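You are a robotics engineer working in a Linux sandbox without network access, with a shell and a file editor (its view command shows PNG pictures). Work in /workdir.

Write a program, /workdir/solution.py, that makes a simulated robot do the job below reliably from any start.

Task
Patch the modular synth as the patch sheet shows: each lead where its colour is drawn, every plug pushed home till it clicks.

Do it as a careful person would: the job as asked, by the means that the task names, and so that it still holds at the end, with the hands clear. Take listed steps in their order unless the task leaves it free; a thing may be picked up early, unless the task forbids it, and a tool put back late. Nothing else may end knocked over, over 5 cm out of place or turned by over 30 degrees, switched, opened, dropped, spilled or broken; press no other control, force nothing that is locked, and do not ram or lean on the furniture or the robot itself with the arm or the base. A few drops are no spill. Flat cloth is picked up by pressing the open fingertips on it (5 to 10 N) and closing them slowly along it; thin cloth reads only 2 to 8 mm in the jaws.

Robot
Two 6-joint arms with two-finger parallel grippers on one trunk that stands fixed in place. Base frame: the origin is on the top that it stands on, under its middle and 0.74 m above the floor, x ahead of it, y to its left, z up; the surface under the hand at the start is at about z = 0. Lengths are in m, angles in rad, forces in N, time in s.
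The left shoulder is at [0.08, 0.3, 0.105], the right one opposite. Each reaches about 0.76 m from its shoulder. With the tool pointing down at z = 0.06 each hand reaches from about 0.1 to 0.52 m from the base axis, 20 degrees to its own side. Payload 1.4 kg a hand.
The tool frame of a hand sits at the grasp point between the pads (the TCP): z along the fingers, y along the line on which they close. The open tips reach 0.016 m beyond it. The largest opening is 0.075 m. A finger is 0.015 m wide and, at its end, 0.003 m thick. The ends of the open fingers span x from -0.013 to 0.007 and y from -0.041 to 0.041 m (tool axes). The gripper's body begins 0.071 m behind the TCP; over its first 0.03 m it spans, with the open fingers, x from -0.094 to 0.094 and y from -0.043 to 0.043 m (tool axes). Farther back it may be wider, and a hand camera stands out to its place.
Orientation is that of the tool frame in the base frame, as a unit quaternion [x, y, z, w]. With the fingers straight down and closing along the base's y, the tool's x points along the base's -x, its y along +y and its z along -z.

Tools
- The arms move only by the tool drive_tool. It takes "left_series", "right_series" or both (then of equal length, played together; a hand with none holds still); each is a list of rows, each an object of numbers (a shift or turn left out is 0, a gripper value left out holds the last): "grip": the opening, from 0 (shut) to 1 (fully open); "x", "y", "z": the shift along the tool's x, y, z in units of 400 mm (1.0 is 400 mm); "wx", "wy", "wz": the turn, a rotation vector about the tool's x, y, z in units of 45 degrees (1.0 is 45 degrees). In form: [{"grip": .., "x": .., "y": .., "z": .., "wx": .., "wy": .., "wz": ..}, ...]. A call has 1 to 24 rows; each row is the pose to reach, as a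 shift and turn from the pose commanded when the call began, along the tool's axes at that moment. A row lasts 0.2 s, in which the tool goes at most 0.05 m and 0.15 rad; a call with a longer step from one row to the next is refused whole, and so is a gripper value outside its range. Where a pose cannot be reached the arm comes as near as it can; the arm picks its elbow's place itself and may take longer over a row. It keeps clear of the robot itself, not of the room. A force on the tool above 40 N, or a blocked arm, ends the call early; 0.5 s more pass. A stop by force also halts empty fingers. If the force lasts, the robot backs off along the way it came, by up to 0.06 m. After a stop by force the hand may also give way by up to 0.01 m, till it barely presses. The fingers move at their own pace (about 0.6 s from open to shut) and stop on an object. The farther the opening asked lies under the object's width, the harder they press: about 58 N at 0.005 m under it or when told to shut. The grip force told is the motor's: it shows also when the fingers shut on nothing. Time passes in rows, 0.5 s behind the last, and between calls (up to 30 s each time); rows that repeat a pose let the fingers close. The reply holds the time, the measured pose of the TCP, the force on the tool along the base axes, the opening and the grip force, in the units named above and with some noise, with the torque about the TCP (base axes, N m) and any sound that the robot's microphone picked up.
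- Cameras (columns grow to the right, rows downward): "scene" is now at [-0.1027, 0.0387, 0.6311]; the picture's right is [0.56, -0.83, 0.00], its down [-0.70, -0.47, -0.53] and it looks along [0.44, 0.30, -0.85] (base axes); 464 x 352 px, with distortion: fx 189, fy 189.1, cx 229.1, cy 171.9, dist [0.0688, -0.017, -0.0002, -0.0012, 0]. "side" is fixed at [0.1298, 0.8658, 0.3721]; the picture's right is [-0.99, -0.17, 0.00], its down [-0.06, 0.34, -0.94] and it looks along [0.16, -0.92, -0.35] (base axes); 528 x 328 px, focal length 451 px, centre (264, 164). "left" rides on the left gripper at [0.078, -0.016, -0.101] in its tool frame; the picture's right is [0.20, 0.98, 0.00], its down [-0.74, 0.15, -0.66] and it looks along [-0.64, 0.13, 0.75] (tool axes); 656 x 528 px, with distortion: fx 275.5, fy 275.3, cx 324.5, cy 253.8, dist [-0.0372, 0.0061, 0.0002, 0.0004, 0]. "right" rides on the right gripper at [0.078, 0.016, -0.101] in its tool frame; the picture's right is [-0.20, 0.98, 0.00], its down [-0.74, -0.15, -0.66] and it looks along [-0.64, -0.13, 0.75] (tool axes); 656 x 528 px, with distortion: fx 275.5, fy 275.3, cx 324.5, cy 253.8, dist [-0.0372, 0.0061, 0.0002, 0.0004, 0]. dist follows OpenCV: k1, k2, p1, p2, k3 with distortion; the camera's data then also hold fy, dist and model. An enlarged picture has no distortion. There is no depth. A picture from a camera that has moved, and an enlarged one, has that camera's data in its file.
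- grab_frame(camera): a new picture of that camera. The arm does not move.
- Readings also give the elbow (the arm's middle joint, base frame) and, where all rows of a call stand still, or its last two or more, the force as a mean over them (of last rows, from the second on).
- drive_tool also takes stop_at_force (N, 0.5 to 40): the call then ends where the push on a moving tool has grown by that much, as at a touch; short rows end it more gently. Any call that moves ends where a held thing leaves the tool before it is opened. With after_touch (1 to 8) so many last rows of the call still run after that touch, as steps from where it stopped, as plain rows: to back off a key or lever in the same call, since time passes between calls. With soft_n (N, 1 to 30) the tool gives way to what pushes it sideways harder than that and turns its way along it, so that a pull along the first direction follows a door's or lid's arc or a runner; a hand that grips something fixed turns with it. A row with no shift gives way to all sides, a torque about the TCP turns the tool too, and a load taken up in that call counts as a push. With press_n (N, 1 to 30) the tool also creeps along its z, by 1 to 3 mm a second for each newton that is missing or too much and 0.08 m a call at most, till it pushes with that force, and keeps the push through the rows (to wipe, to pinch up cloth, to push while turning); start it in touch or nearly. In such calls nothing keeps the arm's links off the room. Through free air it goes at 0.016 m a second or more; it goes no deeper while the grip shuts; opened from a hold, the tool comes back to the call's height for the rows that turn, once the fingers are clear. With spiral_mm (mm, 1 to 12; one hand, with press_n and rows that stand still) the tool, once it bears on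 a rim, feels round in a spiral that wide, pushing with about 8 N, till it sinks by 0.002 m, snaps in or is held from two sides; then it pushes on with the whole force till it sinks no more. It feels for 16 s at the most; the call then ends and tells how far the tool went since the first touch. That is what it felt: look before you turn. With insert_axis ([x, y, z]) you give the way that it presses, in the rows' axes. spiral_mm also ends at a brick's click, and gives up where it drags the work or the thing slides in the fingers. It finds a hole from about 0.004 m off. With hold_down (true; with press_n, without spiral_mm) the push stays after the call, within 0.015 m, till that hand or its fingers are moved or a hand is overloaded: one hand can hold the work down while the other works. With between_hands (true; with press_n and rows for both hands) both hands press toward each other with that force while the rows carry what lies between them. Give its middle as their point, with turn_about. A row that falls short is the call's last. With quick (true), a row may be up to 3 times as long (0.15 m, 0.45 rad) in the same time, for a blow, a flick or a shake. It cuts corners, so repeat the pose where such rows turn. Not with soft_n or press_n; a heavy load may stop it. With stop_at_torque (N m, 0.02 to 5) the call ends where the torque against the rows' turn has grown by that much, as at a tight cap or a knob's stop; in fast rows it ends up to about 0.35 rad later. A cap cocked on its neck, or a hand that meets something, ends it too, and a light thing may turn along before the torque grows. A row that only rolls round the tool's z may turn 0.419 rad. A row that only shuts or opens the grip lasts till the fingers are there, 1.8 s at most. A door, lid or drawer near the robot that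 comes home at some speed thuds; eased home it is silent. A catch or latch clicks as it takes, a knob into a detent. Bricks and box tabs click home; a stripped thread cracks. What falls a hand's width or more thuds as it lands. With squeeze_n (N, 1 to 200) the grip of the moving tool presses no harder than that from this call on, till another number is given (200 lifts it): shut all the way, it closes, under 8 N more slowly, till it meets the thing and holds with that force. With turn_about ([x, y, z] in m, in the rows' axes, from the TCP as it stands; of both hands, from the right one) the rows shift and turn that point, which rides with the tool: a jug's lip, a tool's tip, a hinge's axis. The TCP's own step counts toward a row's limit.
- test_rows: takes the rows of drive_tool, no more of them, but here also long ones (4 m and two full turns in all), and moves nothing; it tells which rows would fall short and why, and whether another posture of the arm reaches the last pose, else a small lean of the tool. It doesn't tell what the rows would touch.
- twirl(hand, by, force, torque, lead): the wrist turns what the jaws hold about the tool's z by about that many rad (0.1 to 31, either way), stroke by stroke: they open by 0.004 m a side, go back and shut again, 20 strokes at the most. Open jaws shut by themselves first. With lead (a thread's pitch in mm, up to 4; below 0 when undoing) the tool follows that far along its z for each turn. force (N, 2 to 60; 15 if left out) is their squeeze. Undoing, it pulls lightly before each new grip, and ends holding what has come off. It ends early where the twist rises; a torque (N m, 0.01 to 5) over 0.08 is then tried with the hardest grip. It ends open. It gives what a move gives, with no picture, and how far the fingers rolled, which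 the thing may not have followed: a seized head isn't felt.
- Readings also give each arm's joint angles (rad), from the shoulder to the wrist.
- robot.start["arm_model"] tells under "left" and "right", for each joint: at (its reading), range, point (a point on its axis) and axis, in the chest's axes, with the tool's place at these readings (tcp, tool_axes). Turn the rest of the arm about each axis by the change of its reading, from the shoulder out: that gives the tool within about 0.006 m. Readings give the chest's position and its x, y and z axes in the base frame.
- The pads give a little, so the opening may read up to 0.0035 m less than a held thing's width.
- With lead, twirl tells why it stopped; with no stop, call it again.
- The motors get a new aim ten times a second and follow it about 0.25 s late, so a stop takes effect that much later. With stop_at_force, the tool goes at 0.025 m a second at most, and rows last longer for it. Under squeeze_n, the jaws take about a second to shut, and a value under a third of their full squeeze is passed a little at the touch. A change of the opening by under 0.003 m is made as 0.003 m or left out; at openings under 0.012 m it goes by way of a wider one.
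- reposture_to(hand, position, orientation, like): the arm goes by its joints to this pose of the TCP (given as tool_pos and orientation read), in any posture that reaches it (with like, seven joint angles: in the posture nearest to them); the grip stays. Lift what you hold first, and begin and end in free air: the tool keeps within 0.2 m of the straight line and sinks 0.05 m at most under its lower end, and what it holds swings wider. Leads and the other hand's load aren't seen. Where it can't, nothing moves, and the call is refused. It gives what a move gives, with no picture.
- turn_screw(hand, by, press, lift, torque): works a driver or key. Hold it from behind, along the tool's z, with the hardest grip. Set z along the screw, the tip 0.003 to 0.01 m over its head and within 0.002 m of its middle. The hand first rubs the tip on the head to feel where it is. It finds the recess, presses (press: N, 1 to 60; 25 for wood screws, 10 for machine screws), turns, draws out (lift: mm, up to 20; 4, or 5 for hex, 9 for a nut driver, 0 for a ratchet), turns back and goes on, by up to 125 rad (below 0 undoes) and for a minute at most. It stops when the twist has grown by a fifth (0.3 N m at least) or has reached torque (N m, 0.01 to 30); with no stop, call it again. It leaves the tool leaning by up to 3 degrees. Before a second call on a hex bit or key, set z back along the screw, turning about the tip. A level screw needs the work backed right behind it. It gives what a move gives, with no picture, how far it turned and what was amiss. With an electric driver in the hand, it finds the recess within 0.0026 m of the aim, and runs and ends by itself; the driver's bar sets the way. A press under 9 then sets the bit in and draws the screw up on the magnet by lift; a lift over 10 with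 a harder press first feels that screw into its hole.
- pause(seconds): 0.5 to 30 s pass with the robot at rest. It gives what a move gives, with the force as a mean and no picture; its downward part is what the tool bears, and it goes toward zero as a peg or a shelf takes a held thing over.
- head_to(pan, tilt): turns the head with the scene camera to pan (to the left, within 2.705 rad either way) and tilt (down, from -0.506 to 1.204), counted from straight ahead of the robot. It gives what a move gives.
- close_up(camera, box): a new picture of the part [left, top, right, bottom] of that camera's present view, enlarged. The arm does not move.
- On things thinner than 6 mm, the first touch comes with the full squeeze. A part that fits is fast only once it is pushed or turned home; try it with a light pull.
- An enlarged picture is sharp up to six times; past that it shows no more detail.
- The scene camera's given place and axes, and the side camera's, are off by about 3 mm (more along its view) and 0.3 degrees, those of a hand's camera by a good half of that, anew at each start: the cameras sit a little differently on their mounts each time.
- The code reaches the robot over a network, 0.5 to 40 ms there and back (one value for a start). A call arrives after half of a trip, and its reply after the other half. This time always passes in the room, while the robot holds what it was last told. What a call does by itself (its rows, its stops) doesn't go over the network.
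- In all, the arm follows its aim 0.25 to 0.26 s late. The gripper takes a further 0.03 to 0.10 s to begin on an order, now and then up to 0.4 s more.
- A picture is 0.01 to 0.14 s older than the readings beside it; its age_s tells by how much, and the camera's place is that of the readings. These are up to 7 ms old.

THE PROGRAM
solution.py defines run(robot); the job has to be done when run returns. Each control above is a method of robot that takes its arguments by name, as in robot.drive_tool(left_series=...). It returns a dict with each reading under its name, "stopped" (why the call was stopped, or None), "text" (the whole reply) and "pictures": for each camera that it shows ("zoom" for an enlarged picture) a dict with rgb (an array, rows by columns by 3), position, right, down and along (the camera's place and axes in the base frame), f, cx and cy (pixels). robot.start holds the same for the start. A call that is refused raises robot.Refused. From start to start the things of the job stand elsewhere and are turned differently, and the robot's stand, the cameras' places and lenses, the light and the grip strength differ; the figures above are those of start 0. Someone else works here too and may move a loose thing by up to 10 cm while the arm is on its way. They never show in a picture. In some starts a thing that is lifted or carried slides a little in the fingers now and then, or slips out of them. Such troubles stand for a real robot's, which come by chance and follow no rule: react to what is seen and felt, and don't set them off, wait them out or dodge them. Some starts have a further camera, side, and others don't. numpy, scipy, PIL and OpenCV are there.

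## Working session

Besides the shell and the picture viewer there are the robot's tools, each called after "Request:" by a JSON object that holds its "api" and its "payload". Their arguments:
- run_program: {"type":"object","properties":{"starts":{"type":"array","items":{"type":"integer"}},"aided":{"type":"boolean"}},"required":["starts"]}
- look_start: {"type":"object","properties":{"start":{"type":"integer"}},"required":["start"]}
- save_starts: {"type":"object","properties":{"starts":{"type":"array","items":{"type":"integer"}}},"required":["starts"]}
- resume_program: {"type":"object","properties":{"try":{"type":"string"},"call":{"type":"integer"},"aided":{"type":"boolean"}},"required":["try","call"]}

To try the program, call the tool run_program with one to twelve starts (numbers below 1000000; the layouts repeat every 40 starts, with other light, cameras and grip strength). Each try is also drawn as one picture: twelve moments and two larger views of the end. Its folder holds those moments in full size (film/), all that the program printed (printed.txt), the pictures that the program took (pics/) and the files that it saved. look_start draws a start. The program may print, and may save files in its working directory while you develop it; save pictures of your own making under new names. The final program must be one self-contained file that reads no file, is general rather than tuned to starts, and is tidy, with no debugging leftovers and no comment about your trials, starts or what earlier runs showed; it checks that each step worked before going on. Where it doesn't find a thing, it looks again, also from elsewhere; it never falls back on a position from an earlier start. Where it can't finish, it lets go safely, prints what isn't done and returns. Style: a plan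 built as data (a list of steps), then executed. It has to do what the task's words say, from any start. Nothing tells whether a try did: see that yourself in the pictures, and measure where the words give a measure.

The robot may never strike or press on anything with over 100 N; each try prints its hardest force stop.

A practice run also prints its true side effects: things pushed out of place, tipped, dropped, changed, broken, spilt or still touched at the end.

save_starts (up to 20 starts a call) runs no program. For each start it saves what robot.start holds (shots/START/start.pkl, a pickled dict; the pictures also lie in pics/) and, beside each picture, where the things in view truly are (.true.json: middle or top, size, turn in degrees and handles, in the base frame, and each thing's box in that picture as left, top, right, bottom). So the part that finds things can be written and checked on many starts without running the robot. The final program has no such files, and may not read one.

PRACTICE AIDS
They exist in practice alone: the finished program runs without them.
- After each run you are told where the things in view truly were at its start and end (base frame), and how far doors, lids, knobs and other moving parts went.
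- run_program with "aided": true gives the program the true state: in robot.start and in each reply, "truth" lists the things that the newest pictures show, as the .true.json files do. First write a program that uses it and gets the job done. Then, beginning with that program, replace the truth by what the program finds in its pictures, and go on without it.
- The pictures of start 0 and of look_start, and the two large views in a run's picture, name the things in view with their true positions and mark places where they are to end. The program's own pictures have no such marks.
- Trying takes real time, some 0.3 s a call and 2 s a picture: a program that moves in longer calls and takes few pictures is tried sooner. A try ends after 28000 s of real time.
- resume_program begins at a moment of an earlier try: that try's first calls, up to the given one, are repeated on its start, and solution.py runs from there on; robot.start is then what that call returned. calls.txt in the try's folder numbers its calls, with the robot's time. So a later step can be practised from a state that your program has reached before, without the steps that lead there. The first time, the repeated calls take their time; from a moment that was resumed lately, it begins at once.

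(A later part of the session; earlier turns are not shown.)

```bash
cd /workdir/dev; cat ../src/e_arm.py ../src/d_table.py
```

```text
# ---------------------------------------------------------------- the arms

JOINTS = [0, 1, 3, 4, 5, 6]
FRICTION_LAG = np.array([8, 13, 18, 22, 14, 13]) * 1e-3
FULL_OPENING = 0.075
GRASP = np.array([0.002, 0, 0.012])
FINGERTIP = 0.0175
SILHOUETTE = np.array([(0, -8, 17), (0, 8, 17), (18, -29, -66), (18, 29, -66), (18, -30, -105), (18, 30, -105)]) * MM
LEAD_REACH = 0.29
SPARE = 0.07
OVERHEAD = 0.17
STRIDE, TENSION = 0.045, 6.0
BOWS = sorted((np.array([a, b, c]) for a in (0, -0.15, -0.35, 0.15) for b in (0, -0.15, -0.35, 0.2)
               for c in (0, -0.3, 0.3)), key=norm)


class Setback(Exception):
    """A step didn't work; the text tells what was seen or felt."""


def as_rows(origin, poses):
    steps = [inv(origin) @ M for M in poses]
    return [dict(zip(("x", "y", "z", "wx", "wy", "wz"), np.r_[M[:3, 3] / 0.4, rotvec(M[:3, :3]) / (np.pi / 4)].tolist()))
            for M in steps]


class Arm:
    """One arm with its camera. Its joints trail their aim by a lag that is learned and allowed for."""

    def __init__(self, job, name):
        self.job, self.name = job, name
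        self.side = 1 if name == "left" else -1
        start = job.reply
        model, chest = start["arm_model"][name], np.array(start["chest position"])
        self.zero = np.array(model["at"])[JOINTS]
        self.limits = np.array(model["range"])[JOINTS].T
        self.pivots = np.array(model["point"])[JOINTS] + chest
        self.axes = np.array([unit(model["axis"][j]) for j in JOINTS])
        self.home = pose(Rotation.from_matrix(np.array(model["tool_axes"]).T).as_matrix(), model["tcp"] + chest)
        self.mount = np.array([0.0777, -0.016 * self.side, -0.1006])
        self.first_view = Picture(start["pictures"][name])
        self.first_pose = self.pose()
        self.camera_error = self.first_view.position - apply(self.first_pose, self.mount)
        self.cast = self.first_view.table_colour()
        self.lag = np.c_[np.zeros(6), FRICTION_LAG]
        self.doubt = np.tile(np.diag([0.015, 0.005]) ** 2, (6, 1, 1))
        self.aim = self.joints()

    def pose(self):
        reply = self.job.reply
        return pose(Rotation.from_quat(reply[self.name + "_orientation"]).as_matrix(), reply[self.name + "_tool_pos"])

    def opening(self):
        return self.job.reply[self.name + "_gripper_width"]

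    def force(self):
        return np.array(self.job.reply[self.name + "_ft_force"])

    def load(self):
        return norm(self.force())

    def joints(self):
        return self.solve(self.pose(), np.array(self.job.reply[self.name + "_joint angles"])[JOINTS])[0]

    def forward(self, q, with_axes=False):
        M, pivots, axes_ = np.eye(4), [], []
        for pivot, axis, angle in zip(self.pivots, self.axes, q - self.zero):
            pivots.append(apply(M, pivot))
            axes_.append(M[:3, :3] @ axis)
            M = M @ pose(rot(axis * angle), pivot, pivot)
        return (M @ self.home, np.array(pivots), np.array(axes_)) if with_axes else M @ self.home

    def solve(self, M, q):
        """Joint angles near q for the pose M, and how far they keep from their limits (below 0: out of reach)."""
        for _ in range(30):
            now, pivots, axes_ = self.forward(q, True)
            error = np.r_[M[:3, 3] - now[:3, 3], 0.2 * rotvec(M[:3, :3] @ now[:3, :3].T)]
            if norm(error) < 2e-5:
                break
            J = np.r_[np.cross(axes_, now[:3, 3] - pivots).T, 0.2 * axes_.T]
            dq = J.T @ np.linalg.solve(J @ J.T + 1e-5 * np.eye(6), error)
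            q = q + dq * min(1, 0.4 / abs(dq).max())
        q = np.r_[q[:5], (q[5] + np.pi) % (2 * np.pi) - np.pi]
        return q, min((q - self.limits[0]).min(), (self.limits[1] - q).min()) if norm(error) < 1e-3 else -1.0

    def reach(self, M):
        return max((self.solve(M, self.zero + change) for change in (0, np.array([0, -0.5, 0.7, -1.5, 0, 0]))),
                   key=lambda solution: solution[1])

    def nearest(self, M, q):
        """Joint angles well within their limits that keep the grasp point at its place in M and give up some turn."""
        def error(angles):
            now = self.forward(angles)
            return np.r_[(apply(M, GRASP) - apply(now, GRASP)) / MM, 30 * rotvec(M[:3, :3] @ now[:3, :3].T), 6 * (angles - q)]

        low, high = self.limits + [[SPARE], [-SPARE]]
        fit = least_squares(error, np.clip(q, low + 1e-4, high - 1e-4), bounds=(low, high), max_nfev=30)
        if norm(fit.fun[:6]) > 12:
            raise Setback(f"a pose is out of the {self.name} arm's reach")
        return fit.x

    def may_take(self, q):
        """Whether the robot's own check, which knows its body, lets the arm go to these joint angles."""
        path = np.linspace(self.joints(), q, 9)[1:]
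        rows = as_rows(self.forward(self.aim), [self.forward(q) for q in path])
        with suppress(self.job.robot.Refused):
            return f"{len(rows)} (row" not in self.job.robot.test_rows(**{self.name + "_series": rows})["text"]
        return False

    def drive(self, rows, **options):
        """After a stop, the robot takes the measured poses of both arms as their aims."""
        reply = self.job.call("drive_tool", **{self.name + "_series": rows}, **options)
        self.job.heard += "".join(line for line in reply["text"].splitlines() if line.startswith("heard"))
        if reply["stopped"]:
            for arm in (self.job.left, self.job.right):
                arm.aim = arm.joints()
                arm.doubt[:, 0, 0] += 0.005 ** 2
        return reply

    def push(self, by, force):
        """Go this way, given in the tool's axes, or only till the force is reached. Tells whether it was."""
        n = round(norm(by) / 0.006)
        self.aim = self.solve(self.forward(self.aim) @ pose(np.eye(3), by), self.aim)[0]
        rows = [dict(zip("xyz", (by / 0.4 * (i + 1) / n).tolist())) for i in range(n)]
        return bool(self.drive(rows, stop_at_force=force)["stopped"])

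    def stride(self, path):
        """Go through these joint angles; tells how far each joint's aim then leads it, from -1 to 1."""
        q, aims = self.joints(), [self.aim]
        lead = np.clip((self.aim - q - self.lag[:, 0]) / self.lag[:, 1], -1, 1)
        for next_q in path:
            lead, q = np.clip(lead + 10 * (next_q - q) / self.lag[:, 1], -1, 1), next_q
            aim = q + self.lag[:, 0] + lead * self.lag[:, 1]
            distance, angle = apart(self.forward(aims[-1]), self.forward(aim))
            aims += list(np.linspace(aims[-1], aim, int(max(distance / 0.04, angle / 0.12)) + 2)[1:])
        aims += aims[-1:]
        for i in range(1, len(aims), 24):
            poses = [self.forward(aim) for aim in [self.aim, *aims[i:i + 24]]]
            self.aim = aims[:i + 24][-1]
            reply = self.drive(as_rows(poses[0], poses[1:]))
            arrived = apart(self.pose(), poses[-1])[0] < 0.02
            if reply["stopped"]:
                # An arm may be called blocked although it has arrived and nothing presses on it.
                if "blocked" not in reply["stopped"] or not arrived or self.load() > TENSION:
                    raise Setback(f"the {self.name} arm was stopped: {reply['stopped']}")
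                self.job.note("called blocked", self.name, self.force())  #D
                lead = 0 * lead
            elif "out of reach" in reply["text"] and not arrived:
                self.aim = self.joints() + self.lag[:, 0] + lead * self.lag[:, 1]
                return 0 * lead
        return lead

    def follow(self, path, span=STRIDE):
        """Go through these joint angles `span` at a time, and step back where something holds the hand."""
        path = [self.joints(), *path]
        marks = np.array([apply(self.forward(q), [GRASP, self.mount]) for q in path])
        begun = 0
        for i in range(1, len(path)):
            if i + 1 < len(path) and norm(marks[i + 1] - marks[begun], axis=1).max() < span:
                continue
            before = self.load()
            lead = self.stride(path[begun + 1:i + 1])
            deflection = apply(self.pose(), GRASP) - marks[i, 0]
            if self.load() > max(TENSION, before - 1) and deflection @ unit(self.force()) > 0.007:
                self.job.trace(self, path[i])  #D
                self.job.snap()  #D
                self.stride(path[max(begun - 1, 0):i][::-1])
                raise Setback(f"something holds the {self.name} hand back")
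            begun = i
        self.job.trace(self, path[-1])  #D
        self.learn_lag(lead, norm(path[-1] - path[0]))

    def learn_lag(self, lead, travelled):
        """A Kalman step on each joint's offset and friction lag, from where the joint came to rest."""
        self.doubt += np.diag([0.006, 0.003]) ** 2 * min(travelled + 0.1, 1)
        for j, seen in enumerate(self.aim - self.joints()):
            if abs(lead[j]) == 1:
                h = np.array([1, lead[j]])
                gain = self.doubt[j] @ h / (h @ self.doubt[j] @ h + 0.004 ** 2)
                self.lag[j] += gain * (seen - h @ self.lag[j])
                self.doubt[j] -= np.outer(gain, h @ self.doubt[j])
        self.lag[:, 1] = np.clip(self.lag[:, 1], 0.5 * FRICTION_LAG, 2 * FRICTION_LAG)

    def line(self, target, step, start=None):
        """Joint angles along the straight line to this pose, from where the arm is or from other joint angles."""
        path = [self.joints() if start is None else start]
        origin = self.forward(path[0])
        distance, angle = apart(origin, target)
        n = int(max(distance / step, angle / 0.09)) + 1
        for i in range(n):
            M = between(origin, target, (i + 1) / n)
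            q, margin = self.solve(M, path[-1])
            path.append(q if margin > SPARE else self.nearest(M, path[-1]))
        return path[1:]

    def move(self, target, step=0.015):
        self.follow(self.line(target, step))

    def shift(self, by):
        self.move(shifted(self.pose(), by))

    def touch(self, target, step):
        """Go toward a pose that may lie a little inside something."""
        path = self.line(target, step)
        self.stride(path)
        self.job.trace(self, path[-1])  #D

    def travel(self, target, anchor=None, span=STRIDE):
        """Go to this pose by the joints, bowing the way as far as it takes to keep clear and a lead slack."""
        first, (last, margin) = self.joints(), self.reach(target)
        if margin < 0:
            raise Setback(f"a pose is out of the {self.name} arm's reach")
        distance, angle = apart(self.pose(), target)
        n = int(max(distance / 0.03, angle / 0.1, abs(last - first).max() / 0.11)) + 2
        t = np.linspace(0, 1, n + 1)[:, None]
        routes = []
        for bow in BOWS:
            path = first + (last - first) * t + np.sin(np.pi * t) * np.r_[0, bow, 0, 0]
            path[1:] = np.clip(path[1:], self.limits[0] + SPARE, self.limits[1] - SPARE)
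            poses = [self.forward(q) for q in path]
            room = np.array([min(self.job.clearance(self, M, self.opening()),
                                 1 if anchor is None else LEAD_REACH + 0.03 - norm(M[:3, 3] - anchor)) for M in poses])
            wanted = np.minimum(0.03, np.minimum(room[0] + 0.04 * t[:, 0], room[-1] + 0.04 * (1 - t[:, 0])) - 0.002)
            routes.append(((room - wanted).min(), path))
            if routes[-1][0] >= 0:
                break
        self.job.note("route", self.name, len(routes), round(max(r[0] for r in routes), 3))  #D
        self.follow(max(routes, key=lambda route: route[0])[1][1:], span)

    def overhead(self, q):
        """Joint angles from q straight up over the hanging cables, as far as the arm gets."""
        M = self.forward(q)
        for rise in np.array([1, 0.6, 0.3]) * max(0, OVERHEAD - M[2, 3]):
            with suppress(Setback):
                return self.line(shifted(M, UP * rise), 0.02, q)
        return [q]

    def come_down(self, target, anchor=None, span=STRIDE):
        """Go to this pose from above, so that no cable is swept along."""
        q, margin = self.reach(target)
        if margin < 0:
            raise Setback(f"a pose is out of the {self.name} arm's reach")
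        *path, top = [q, *self.overhead(q)]
        self.travel(self.forward(top), anchor, span)
        self.follow(path[::-1])

    def go_up(self):
        self.follow(self.overhead(self.joints()))

    def grip(self, opening):
        """Open or shut the fingers; tells where they came to rest."""
        self.drive([{"grip": opening / FULL_OPENING}] * 2)
        self.doubt[:, 0, 0] += 0.005 ** 2
        self.job.note("grip", self.name, opening, self.opening())  #D
        return self.opening()

    def view(self):
        picture = Picture(self.job.robot.grab_frame(camera=self.name)["pictures"][self.name], self.cast, self.camera_error)
        picture.leave_out(apply(self.pose(), SILHOUETTE))
        return picture

    def close_view(self, point, radius):
        point = apply(self.first_pose @ inv(self.pose()), point)
        return Picture(self.job.close_up(self.name, self.first_view, point, radius), self.cast, self.camera_error)

    def hull(self, opening):
        """Balls (x, y, z, radius) in the tool frame that cover the fingers, and balls for the rest of the hand."""
        half = opening / MM / 2
        fingers = [(x, side * (half + y), z, r) for side in (-1, 1) for x, y, z, r in (
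            (0, 1, 12, 5), (-22, 3, -4, 7), (-41, 6, -21, 9), (-60, 9, -38, 10), (0, 4, -14, 8), (2, 14, -44, 14))]
        body = [(x, y, z, 16) for x, z in ((-74, -60), (-78, -86), (-38, -60), (10, -62)) for y in (-32, 0, 32)]
        body += [(0, 0, z, 40) for z in (-110, -150, -190)]
        body += [(85, -16 * self.side, -105, 18), (55, -11 * self.side, -85, 10)]
        return np.array(fingers) * MM, np.array(body) * MM


# ---------------------------------------------------------------- what lies on the table

class TableMap:
    """The table in front of the robot seen from above, a cell to the millimetre: one layer for each colour."""
    CORNER, SHAPE = np.array([0.07, -0.22]), (490, 800)

    def __init__(self, pictures, panel, plugged):
        self.eye = pictures[0].position
        cells = self.place(np.moveaxis(np.indices(self.SHAPE), 0, -1))
        self.layers = {colour: np.zeros(self.SHAPE, np.float32) for colour in COLOURS}
        inset = np.zeros(self.SHAPE)
        for picture in pictures:
            uv = picture.project(cells)
            margin = np.minimum(uv, picture.size - 1 - uv).min(2)
            better, inset = margin > inset, np.maximum(inset, margin)
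            for colour, layer in self.layers.items():
                layer[better] = sample(picture.tint(colour), uv)[better]
        face, *cheeks = [apply(panel, on_panel([(u, v) for u in ends for v in (-66, 70)], 0.004))
                         for ends in ((-154, 154), (-154, -138), (138, 154))]
        hidden = [face] + [np.vstack([cheek, cheek * [1, 1, 0]]) for cheek in cheeks]
        hidden += [apply(M, np.vstack([BODY, TAPER]) * 1.2) for M in plugged]
        self.open = 1 - filled(self.SHAPE, *[self.shadow(points) for points in hidden])
        for layer in self.layers.values():
            layer *= self.open
            full = np.clip(cv2.blur(layer, (7, 7)).max(), 0.6, 1)
            layer[:] = np.clip((layer / full - 0.45) / 0.3, 0, 1)

    def place(self, cells):
        xy = self.CORNER + np.asarray(cells) * MM
        return np.concatenate([xy, np.full(xy.shape[:-1] + (1,), PLUG_RADIUS)], -1)

    def shadow(self, points):
        """The map's (column, row) that these points cover for the camera."""
        rays = points - self.eye
        xy = self.eye[:2] + rays[..., :2] * (PLUG_RADIUS - self.eye[2]) / rays[..., 2:]
        return ((xy - self.CORNER) / MM)[..., ::-1]

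    def plugs(self, colour):
        """Poses of the plugs of this colour, the clearest first."""
        layer, found = self.layers[colour], []
        thick = cv2.blur(layer, (9, 9))
        while thick.max() > 0.55 and len(found) < 12:
            cell = np.array(np.unravel_index(thick.argmax(), self.SHAPE))
            score, M = self.match_plug(layer, cell)
            found.append((score, M))
            cv2.circle(thick, cell[::-1].tolist(), 6, 0, -1)
            if score > 0.5:
                thick *= 1 - filled(self.SHAPE, self.shadow(apply(M, np.vstack([BODY, TAPER]))))
        plugs = []
        for score, M in sorted(found, key=lambda item: -item[0]):
            middle = apply(M, PLUG_MIDDLE)
            offsets = [apply(inv(other), middle) - PLUG_MIDDLE for _, other in plugs]
            if score > 0.5 and all(norm(d[:2]) > 0.009 or abs(d[2]) > 0.028 for d in offsets):
                plugs.append((score, M))
        self.scores = [round(s, 2) for s, _ in plugs], [round(s, 2) for s, _ in found]  #D
        return [M for _, M in plugs]

    def match_plug(self, layer, cell, n=42, reach=14):
        patch = cv2.getRectSubPix(layer, (2 * (n + reach) + 1,) * 2, cell[::-1].astype(float).tolist())
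        best = (-1, None)
        for angle in range(0, 360, 6):
            M = pose(axes(heading(angle), UP), self.place(cell), PLUG_MIDDLE)
            body, tail, core, nose = [filled((2 * n + 1,) * 2, self.shadow(apply(M, part)) - cell[::-1] + n)
                                      for part in (BODY, TAPER, BODY * [0.4, 0.4, 1], rings((2, 4), (12, 4)))]
            tail, nose = tail * (1 - body), nose * (1 - body)
            rim = cv2.dilate(body, np.ones((7, 7))) * (1 - body) * (1 - tail)
            pattern = sum(weight * part / (part.sum() + 1)
                          for weight, part in ((1.2, body), (-0.4, core), (0.2, tail), (-0.5, rim), (-0.2, nose)))
            _, score, _, (column, row) = cv2.minMaxLoc(cv2.matchTemplate(patch, pattern, cv2.TM_CCORR))
            if score > best[0]:
                best = (score, shifted(M, np.array([row - reach, column - reach, 0]) * MM))
        return best

    def covers(self, upper, lower):
        """Whether one lead lies across the other: then it bridges gaps in that one."""
        lead, top = [(self.layers[colour] > 0.5).astype(np.uint8) for colour in (lower, upper)]
        core = cv2.erode(lead, np.ones((3, 3))) > 0
        bridges = cv2.dilate(top, np.ones((21, 21))) & cv2.dilate(lead, np.ones((31, 31)))
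        pieces = [(np.bincount(ndi.label(mask, np.ones((3, 3)))[0][core]) > 10).sum() for mask in (lead, lead | bridges)]
        return pieces[0] > pieces[1]

    def middle(self, colour):
        return self.place(ndi.center_of_mass(cv2.erode(self.layers[colour], np.ones((3, 3))) + 1e-9))

    def room(self, colour):
        """For each cell, how far it is from the synth and from leads of other colours."""
        taken = sum(layer for c, layer in self.layers.items() if c != colour) + (1 - self.open)
        return ndi.distance_transform_edt(taken < 0.5) * MM
```

```bash
cd /workdir/dev; cat ../src/a_base.py ../src/b_panel.py ../src/c_plug.py
```

```text
"""Patch the modular synth as its patch sheet shows.

A plug lies flat on the table but has to be pushed in along the fingers, so each one changes hands twice:
the left hand picks it up, the right hand holds it by its pin, and the left hand takes it again from behind
and pushes it home. Every approach is steered by the camera of the hand that makes it.
"""
from collections import namedtuple
from contextlib import suppress
from itertools import permutations, product

import cv2
import numpy as np
from scipy import ndimage as ndi
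from scipy.optimize import least_squares
from scipy.spatial.transform import Rotation

# ---------------------------------------------------------------- geometry

MM = 1e-3
UP = np.array([0.0, 0.0, 1.0])
inv = np.linalg.inv
norm = np.linalg.norm


def unit(v):
    return np.asarray(v, float) / norm(v)


def rot(vector):
    return cv2.Rodrigues(np.asarray(vector, float))[0]


def rotvec(R):
    return Rotation.from_matrix(R).as_rotvec()


def heading(degrees):
    return np.array([np.cos(np.radians(degrees)), np.sin(np.radians(degrees)), 0.0])


def axes(z, x):
    """The rotation with this z axis whose x axis is nearest to x."""
    z = unit(z)
    x = unit(x - z * np.dot(x, z))
    return np.c_[x, np.cross(z, x), z]


def pose(R, place=(0, 0, 0), point=(0, 0, 0)):
    """The pose with rotation R that has its own `point` at `place`."""
    M = np.eye(4)
    M[:3, :3], M[:3, 3] = R, place - R @ point
    return M


def shifted(M, by):
    return pose(M[:3, :3], M[:3, 3] + by)


def apply(M, points):
    return np.asarray(points, float) @ M[:3, :3].T + M[:3, 3]


def nudged(M, x):
    return M @ pose(rot(x[3:]), x[:3])


def between(A, B, t):
    return pose(A[:3, :3] @ rot(rotvec(A[:3, :3].T @ B[:3, :3]) * t), A[:3, 3] * (1 - t) + B[:3, 3] * t)


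def apart(A, B):
    return norm(A[:3, 3] - B[:3, 3]), norm(rotvec(A[:3, :3].T @ B[:3, :3]))


def solve_pose(M, residuals, weights, damping):
    """A few reweighted Gauss-Newton steps on the first len(damping) freedoms of the pose M."""
    n = len(damping)
    for _ in range(5):
        e = residuals(M)
        J = np.stack([(residuals(nudged(M, d)) - e) / 1e-5 for d in np.eye(6)[:n] * 1e-5], 1)
        w = weights(e)
        x = np.linalg.solve(J.T @ (J * w[:, None]) + np.diag(damping), -J.T @ (w * e))
        M = nudged(M, np.r_[x, np.zeros(6 - n)])
    return M


# ---------------------------------------------------------------- pictures

COLOURS = ("red", "green", "blue", "yellow")


def sample(image, uv, outside=0.0):
    uv = np.asarray(uv, np.float32)
    return cv2.remap(image, uv[..., 0], uv[..., 1], cv2.INTER_LINEAR, borderValue=outside)


def filled(shape, *outlines):
    """A mask of the convex hulls of these sets of pixel positions."""
    mask = np.zeros(shape, np.uint8)
    for uv in outlines:
        cv2.fillConvexPoly(mask, cv2.convexHull((uv * 16).astype(np.int32)), 1, 8, 4)
    return mask.astype(np.float32)


class Picture:
    def __init__(self, data, cast=1.0, error=0.0):
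        self.rgb = data["rgb"].astype(np.float32)
        self.cast = cast
        self.position = np.array(data["position"], float) - error
        self.R = Rotation.from_matrix(np.c_[data["right"], data["down"], data["along"]]).as_matrix()
        self.f = np.array([data["f"], data.get("fy", data["f"])], float)
        self.centre = np.array([data["cx"], data["cy"]], float)
        self.dist = np.array(data.get("dist", np.zeros(5)), float)
        self.size = np.array(self.rgb.shape[1::-1])
        self.grey = self.rgb.mean(2)
        self.tints = {}

    def leave_out(self, points):
        """Mark the part of the picture that the thing with these corners hides."""
        self.grey[filled(self.grey.shape, self.project(points)) > 0] = np.nan

    def depth(self, points):
        return (points - self.position) @ self.R[:, 2]

    def scale(self, point):
        """Pixels per millimetre at this point."""
        return self.f[0] * MM / max(self.depth(point), 0.02)

    def project(self, points):
        d = (np.asarray(points, float) - self.position) @ self.R
        x = np.clip(d[..., :2] / np.maximum(d[..., 2:], 1e-3), -2, 2)
        k1, k2, p1, p2 = self.dist[:4]
        a, b = x[..., :1], x[..., 1:]
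        r2 = a * a + b * b
        x = x * (1 + k1 * r2 + k2 * r2 ** 2) + np.concatenate(
            [2 * p1 * a * b + p2 * (r2 + 2 * a * a), p1 * (r2 + 2 * b * b) + 2 * p2 * a * b], -1)
        return x * self.f + self.centre

    def point_at(self, uv, depth):
        x = cv2.undistortPoints(((uv - self.centre) / self.f).reshape(1, 1, 2), np.eye(3), self.dist)
        return self.position + self.R @ np.r_[x.ravel(), 1] * depth

    def table_colour(self):
        """The commonest colour of the table top, which serves as this camera's neutral."""
        table = np.dstack(np.meshgrid(np.linspace(0.15, 0.37, 60), np.linspace(-0.42, 0.42, 200), 0))
        pixels = sample(self.rgb, self.project(table)).reshape(-1, 3) + 4
        ratio = np.log(pixels / pixels[:, 1:2])[(pixels[:, 1] > 50) & (pixels.max(1) < 250)]
        cast = np.array([0.03, 0.0, -0.35])
        for radius in (0.3, 0.15, 0.1):
            near = norm(ratio - cast, axis=1) < radius
            if near.sum() > 30:
                cast = np.median(ratio[near], 0)
        return np.exp(cast).astype(np.float32)

    def tint(self, colour):
        """How much each pixel has this colour: about 1 on a lead, 0 on anything neutral."""
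        if colour not in self.tints:
            r, g, b = cv2.split(cv2.GaussianBlur((self.rgb + 4) / self.cast, (0, 0), 0.7))
            if colour == "red":
                excess = (r - np.maximum(g, b)) / 0.68
            elif colour == "green":
                excess = (g - np.maximum(r, b)) / 0.52
            elif colour == "blue":
                excess = (b - np.maximum(r, 0.9 * g)) / 0.6
            else:
                excess = (g - b - 2 * np.maximum(0, 0.7 * r - g) - 2 * np.maximum(0, g - r)) / 0.5
            self.tints[colour] = np.clip(excess / (np.maximum(np.maximum(r, g), b) + 12), 0, 1)
        return self.tints[colour]


# ---------------------------------------------------------------- the panel and its drawing on the sheet
# Panel frame: origin in the middle of the face, x to the right, y up the slope, z out of it. Layout in mm.

JACKS = {
    "sequencer pitch": (-123, -6), "oscillator pitch": (-67, -6), "filter cutoff": (11, -6),
    "wobbler sine": (67, -6), "sequencer gate": (-101, -42), "oscillator sub": (-69.5, -42),
    "oscillator pulse": (-42.5, -42), "filter in": (-13.5, -42), "filter out": (13.5, -42),
    "wobbler ramp": (56, -42), "output in": (112, -42),
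}
MODULES = range(-112, 113, 56)
KNOBS = [(u, 32) for u in MODULES]
SCREWS = [(u + du, v) for u in MODULES for du in (-21, 21) for v in (-61, 61)]
PANEL_SLOPE, PANEL_HEIGHT = 45, 0.0754
JACK_RADIUS = 5.7


def on_panel(uv, height=0.0):
    uv = np.asarray(uv, float) * MM
    return np.concatenate([uv, np.full(uv.shape[:-1] + (1,), height)], -1)


def is_dark(u):
    return (abs(u) > 28) & (abs(u) < 84)


def facing_robot(place, slope):
    """A panel frame at this place that leans back from the robot."""
    up = rot([0, -np.radians(slope), 0])[:, 0]
    return pose(np.c_[[0, -1, 0], up, np.cross([0, -1, 0], up)], place)


def panel_edges():
    """Rows of (u, v, direction toward the light side, weight) along the edges on the panel."""
    edges = []
    for u in (-84, -28, 28, 84):
        side = 1 if is_dark(u - 1) else -1
        edges += [(u + 0.4 * side, v, side, 0, 1.0) for v in range(-60, 61, 3)]
    for u in range(-136, 137, 3):
        if not is_dark(u - 2) and not is_dark(u + 2):
            edges += [(u, -64, 0, 1, 0.5), (u, 64, 0, -1, 0.5)]
    for (u, v), radius, n in [(c, JACK_RADIUS, 16) for c in JACKS.values()] + [(c, 2.3, 8) for c in SCREWS]:
        side = -1 if is_dark(u) else 1
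        for a in np.arange(n) * 2 * np.pi / n:
            edges.append((u + radius * np.cos(a), v + radius * np.sin(a), side * np.cos(a), side * np.sin(a), 1.0))
    return np.array(edges)


def panel_grid(cell, margin=0):
    half_u, half_v = 146 + margin, 70 + margin
    return np.dstack(np.meshgrid(np.arange(-half_u, half_u, cell) + cell / 2,
                                 np.arange(half_v, -half_v, -cell) - cell / 2))


def panel_image(cell, on_paper):
    grid = panel_grid(cell)
    u, v = grid[..., 0], grid[..., 1]
    image = np.where(is_dark(u), 0.15, 1.0)
    image[(abs(u) > 140) | (abs(v) > 64)] = 1.25 if on_paper else 0.15
    for centre in JACKS.values():
        image[norm(grid - centre, axis=2) < JACK_RADIUS] = 0.7
    for centre in KNOBS:
        image[norm(grid - centre, axis=2) < 9] = 0.35 if on_paper else 0.1
    return image.astype(np.float32)


def search_panel(picture, guess, reach, turns, scales, on_paper=False, cell=2.0):
    """The best match of the panel's pattern within `reach` mm of the guess, and its score."""
    def slopes(image):
        image = cv2.GaussianBlur(image, (0, 0), 1.0)
        return cv2.Sobel(image, -1, 1, 0) / 8, cv2.Sobel(image, -1, 0, 1) / 8

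    grey = cv2.GaussianBlur(np.log(picture.grey + 12), (0, 0), 0.8)
    pattern = slopes(panel_image(cell, on_paper))
    weight, n = np.hypot(*pattern), int(reach / cell)
    grid = panel_grid(cell, n * cell)
    best, best_score = guess, -1
    for turn in turns:
        M = guess @ pose(rot(UP * np.radians(turn)))
        for scale in scales:
            seen = slopes(sample(grey, picture.project(apply(M, on_panel(grid * scale))), np.nan))
            strength = np.hypot(*seen) + 0.06
            match = sum(cv2.matchTemplate(np.nan_to_num(s / strength), p, cv2.TM_CCORR) for s, p in zip(seen, pattern))
            match /= cv2.matchTemplate(np.where(np.isnan(strength), 0.15, 1).astype(np.float32), weight, cv2.TM_CCORR)
            _, score, _, (i, j) = cv2.minMaxLoc(match)
            if score > best_score:
                middle = apply(M, on_panel(np.array([i - n, n - j]) * cell * scale))
                best = pose(M[:3, :3], picture.position + (middle - picture.position) / scale)
                best_score = score
    return best, best_score


def fit_panel(picture, M):
    """The panel's pose refined on its edges, and the share of the edges in view that agree with it."""
    grey = cv2.GaussianBlur(picture.grey, (0, 0), 0.6)
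    edges = panel_edges()
    points, normals = on_panel(edges[:, :2]), on_panel(edges[:, 2:4])
    rows = np.arange(len(edges))
    for span in (7, 5, 3, 2, 1.2, 1.0):
        t, dt = np.linspace(-span, span, 41, retstep=True)
        profile = sample(grey, picture.project(apply(M, points[:, None] + normals[:, None] * t[:, None])), np.nan)
        in_view = ~np.isnan(profile).any(1)
        profile = np.nan_to_num(profile)
        rise = np.gradient(ndi.gaussian_filter1d(profile, 0.3 / dt, axis=1, mode="nearest"), axis=1) / dt
        i = np.clip((rise * np.exp(-0.5 * (t / span) ** 2)).argmax(1), 1, 39)
        before, peak, after = rise[rows, i - 1], rise[rows, i], rise[rows, i + 1]
        contrast = peak / (profile.mean(1) + 20)
        seen = in_view & (peak >= before) & (peak >= after) & (contrast > 0.04)
        offset = t[i] + dt * np.clip(0.5 * (before - after) / np.minimum(before - 2 * peak + after, -1e-6), -1, 1)
        found = points + normals * offset[:, None]
        hit = picture.project(apply(M, found))
        along = picture.project(apply(M, found + 0.3 * np.cross(normals, UP))) - hit
        across = along[:, ::-1] * [1, -1] / (norm(along, axis=1, keepdims=True) + 1e-9) / picture.scale(M[:3, 3])
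        trust = seen * edges[:, 4] * np.clip(contrast / 0.15, 0, 1)

        def residuals(M):
            return ((picture.project(apply(M, points)) - hit) * across).sum(1)

        M = solve_pose(M, residuals, lambda e: trust / (1 + (4 * e / span) ** 2) ** 2, [1e3] * 3 + [10] * 3)
    return M, np.sum(seen & (abs(residuals(M)) < 0.4)) / (in_view.sum() + 30)


def read_sheet(picture, panel):
    """{colour: its two jacks} as the sheet behind the synth shows it, or None if it can't be read for sure."""
    above = apply(panel, on_panel((0, 190), -0.02))
    matches = [search_panel(picture, facing_robot(above, slope), 170, (-8, -4, 0, 4, 8),
                            np.arange(0.96, 1.35, 0.05), on_paper=True) for slope in (60, 75)]
    drawing = max(matches, key=lambda match: match[1])[0]
    grid = panel_grid(0.5, 8)
    uv = picture.project(apply(drawing, on_panel(grid)))
    names, places = list(JACKS), np.array(list(JACKS.values()), float)
    patch, discs, jacks = {}, [], []
    for colour in COLOURS:
        thickness = ndi.distance_transform_edt(sample(picture.tint(colour), uv) > 0.4)
        thickness[(abs(grid[..., 1] + 24) > 32)] = 0
        labels, count = ndi.label(thickness > max(7, 0.75 * thickness.max()))
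        found = [grid[labels == k + 1].mean(0) for k in range(count)]
        nearest = [norm(places - disc, axis=1).argmin() for disc in found]
        if count == 2:
            patch[colour] = [names[k] for k in nearest]
            discs += found
            jacks += nearest
        elif count:
            return None
    if len(set(jacks)) < max(len(jacks), 6):
        return None
    H = cv2.findHomography(np.array(discs), places[jacks])[0]
    if H is None or norm(cv2.perspectiveTransform(np.array([discs]), H)[0] - places[jacks], axis=1).max() > 3:
        return None
    return patch


# ---------------------------------------------------------------- plugs
# Plug frame: origin at the shoulder, where the pin leaves the body; z toward the pin's tip.

def rings(*sections):
    """Points on circles about the z axis, each given as (z, radius) in mm."""
    a = np.arange(48) * np.pi / 24
    return np.vstack([np.c_[r * np.cos(a), r * np.sin(a), np.full(48, z)] for z, r in sections]) * MM


BODY = rings((0, 5.1), (-0.8, 5.8), (-25.2, 5.8), (-26, 5.1))
TAPER = rings((-26, 4.1), (-36, 2.6))
ENDS = np.array([rings((-30, 1.5), (-37, 1)), rings((7, 1), (12, 1))])
PLUG_RADIUS = 5.9 * MM
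PLUG_TIP, PLUG_MIDDLE, PLUG_TAIL = UP * 14 * MM, UP * -13 * MM, UP * -36 * MM


def plug_at(shoulder, direction):
    return pose(axes(direction, np.eye(3)[np.argmin(np.abs(direction))]), shoulder)


def outline(picture, M):
    """Points of the plug that lie on its outline in the picture, with the outline's outward normals."""
    hulls = []
    for part in (BODY, TAPER):
        uv = picture.project(apply(M, part)).astype(np.float32)
        corners = cv2.convexHull(uv, returnPoints=False)[:, 0]
        hulls.append((part[corners], uv[corners]))
    spacing = max(cv2.arcLength(hulls[0][1], True) / 140, 0.1)
    points, normals = [], []
    for (part, uv), (_, other) in zip(hulls, hulls[::-1]):
        sides = np.roll(uv, -1, 0) - uv
        lengths = norm(sides, axis=1) + 1e-9
        starts = np.r_[0, np.cumsum(lengths)]
        s = np.arange(0, starts[-1] - 1e-3, spacing)
        j = np.searchsorted(starts, s, side="right") - 1
        x = part[j] + (np.roll(part, -1, 0) - part)[j] * ((s - starts[j]) / lengths[j])[:, None]
        free = [cv2.pointPolygonTest(other, (u, v), True) < -spacing for u, v in picture.project(apply(M, x))]
        keep = np.array(free, bool) & (x[:, 2] > PLUG_TAIL[2] + MM)
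        points.append(x[keep])
        normals.append((sides[j, ::-1] * [1, -1] / lengths[j, None])[keep])
    return np.vstack(points), np.vstack(normals)


def fit_plug(picture, colour, M, turn, depth, length=0.04):
    """The plug's pose refined on the outline of its front `length`, and the share of it that agrees.

    `turn` (rad) and `depth` (m) tell how far the pose may be off in direction and in distance from the camera.
    """
    tint, rgb = picture.tint(colour), cv2.GaussianBlur(picture.rgb, (0, 0), 0.7)
    first, ray = M, unit(M[:3, 3] - picture.position)
    for span in (4, 3, 2, 1.2, 0.8, 0.6):
        points, normals = outline(picture, M)
        front = points[:, 2] > -length
        points, normals = points[front], normals[front]
        if len(points) < 10:
            return first, 0.0
        scale = picture.scale(M[:3, 3])
        half = max(span * scale, 2.5)
        t, dt = np.linspace(-half, half, 41, retstep=True)
        uv = picture.project(apply(M, points))
        lines = uv[:, None] + normals[:, None] * t[:, None]
        profile = sample(tint, lines, np.nan)
        k = max(1, round(max(1.5, 0.3 * scale) / dt))
        padded = np.pad(np.nan_to_num(profile), ((0, 0), (k, k)), mode="edge")
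        drop = padded[:, :-2 * k] - padded[:, 2 * k:]
        i = (ndi.gaussian_filter1d(drop, k / 2, axis=1) * np.exp(-0.5 * (t / half) ** 2)).argmax(1)
        seen = ~np.isnan(profile).any(1) & (drop[np.arange(len(i)), i] > 0.22) & (i > 0) & (i < 40)
        edge = (np.gradient(sample(rgb, lines), axis=1) ** 2).sum(2) ** 2
        edge *= abs(t - t[i][:, None]) <= max(2, 0.25 * scale)
        hit = uv + normals * (edge @ t / (edge.sum(1) + 1e-9))[:, None]

        def residuals(M):
            return np.r_[((picture.project(apply(M, points)) - hit) * normals).sum(1) / scale,
                         0.5 * np.cross(M[:3, 2], first[:3, 2]) / turn, 0.5 * (M[:3, 3] - first[:3, 3]) @ ray / depth]

        def weights(e):
            return np.r_[seen / (1 + (e[:-4] / (0.3 * span)) ** 2) ** 2, np.ones(4)]

        M = solve_pose(M, residuals, weights, [3e3] * 3 + [3] * 2)
    return M, np.mean(seen & (abs(residuals(M)[:-4]) < 0.35))


def spot_plug(picture, colour, guess, reach, length=0.04):
    """The guess, shifted across the view onto the most plug-like patch of colour within about `reach`."""
    front = np.maximum(BODY, [-1, -1, -length])
    middle, n = apply(guess, front.mean(0)), 45
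    scale = picture.scale(middle)
    k = min(1.0, 1.5 / scale)
    tint = cv2.resize(np.clip(picture.tint(colour) / 0.6, 0, 1), None, fx=k, fy=k, interpolation=cv2.INTER_AREA)
    centre = picture.project(middle) * k
    body = filled((2 * n + 1, 2 * n + 1), picture.project(apply(guess, front)) * k - centre + n)
    rim = cv2.dilate(body, np.ones((7, 7))) - body
    match = cv2.matchTemplate(np.pad(tint, n), body / (body.sum() + 1) - 0.6 * rim / (rim.sum() + 1), cv2.TM_CCORR)
    v, u = np.indices(match.shape)
    match -= 0.15 * ((u - centre[0]) ** 2 + (v - centre[1]) ** 2) / (reach / MM * scale * k) ** 2
    best = np.unravel_index(match.argmax(), match.shape)[::-1]
    return shifted(guess, picture.point_at(np.array(best) / k, picture.depth(middle)) - middle), match.max()


def fit_lying(picture, colour, guess, reach, depth):
    """Like fit_plug, for a plug on the table, which may lie the other way round or stand tilted on its pin."""
    middle, ahead = apply(guess, PLUG_MIDDLE), guess[:3, 2]
    guesses = [(guess, 0.0)]
    for sense, tilt in product((1, -1), np.radians([0, 25, 45, 65])):
        direction = sense * unit(ahead * [1, 1, 0]) * np.cos(tilt) - UP * np.sin(tilt)
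        place = middle + UP * 0.02 * (ahead[2] - direction[2])
        guesses.append((pose(axes(direction, UP), place, PLUG_MIDDLE), 0.1 if sense > 0 else 0.2))
    fits = []
    for M, handicap in guesses:
        spotted, match = spot_plug(picture, colour, M, reach)
        plug, share = fit_plug(picture, colour, spotted, 0.12, depth)
        beyond = 1 - filled(picture.grey.shape, picture.project(apply(plug, BODY)))
        taper, pin = sample(picture.tint(colour) * beyond, picture.project(apply(plug, ENDS))).mean(1)
        fits.append((share + 0.3 * (taper - pin) - handicap, plug, match, share))
        if fits[-1][0] > 0.85:
            break
    return max(fits, key=lambda fit: fit[0])[1:]


def fit_front(picture, colour, guess, axis, pivots, depth):
    """Like fit_plug, where only the front stands out of fingers in which it may have pivoted about this axis."""
    fits = []
    for degrees in pivots:
        turned = pose(rot(axis * np.radians(degrees)) @ guess[:3, :3], guess[:3, 3])
        plug, share = fit_plug(picture, colour, spot_plug(picture, colour, turned, 0.008, 0.007)[0], 0.01, depth, 0.012)
        fits.append((plug, share - 0.002 * abs(degrees)))
    return max(fits, key=lambda fit: fit[1])
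```

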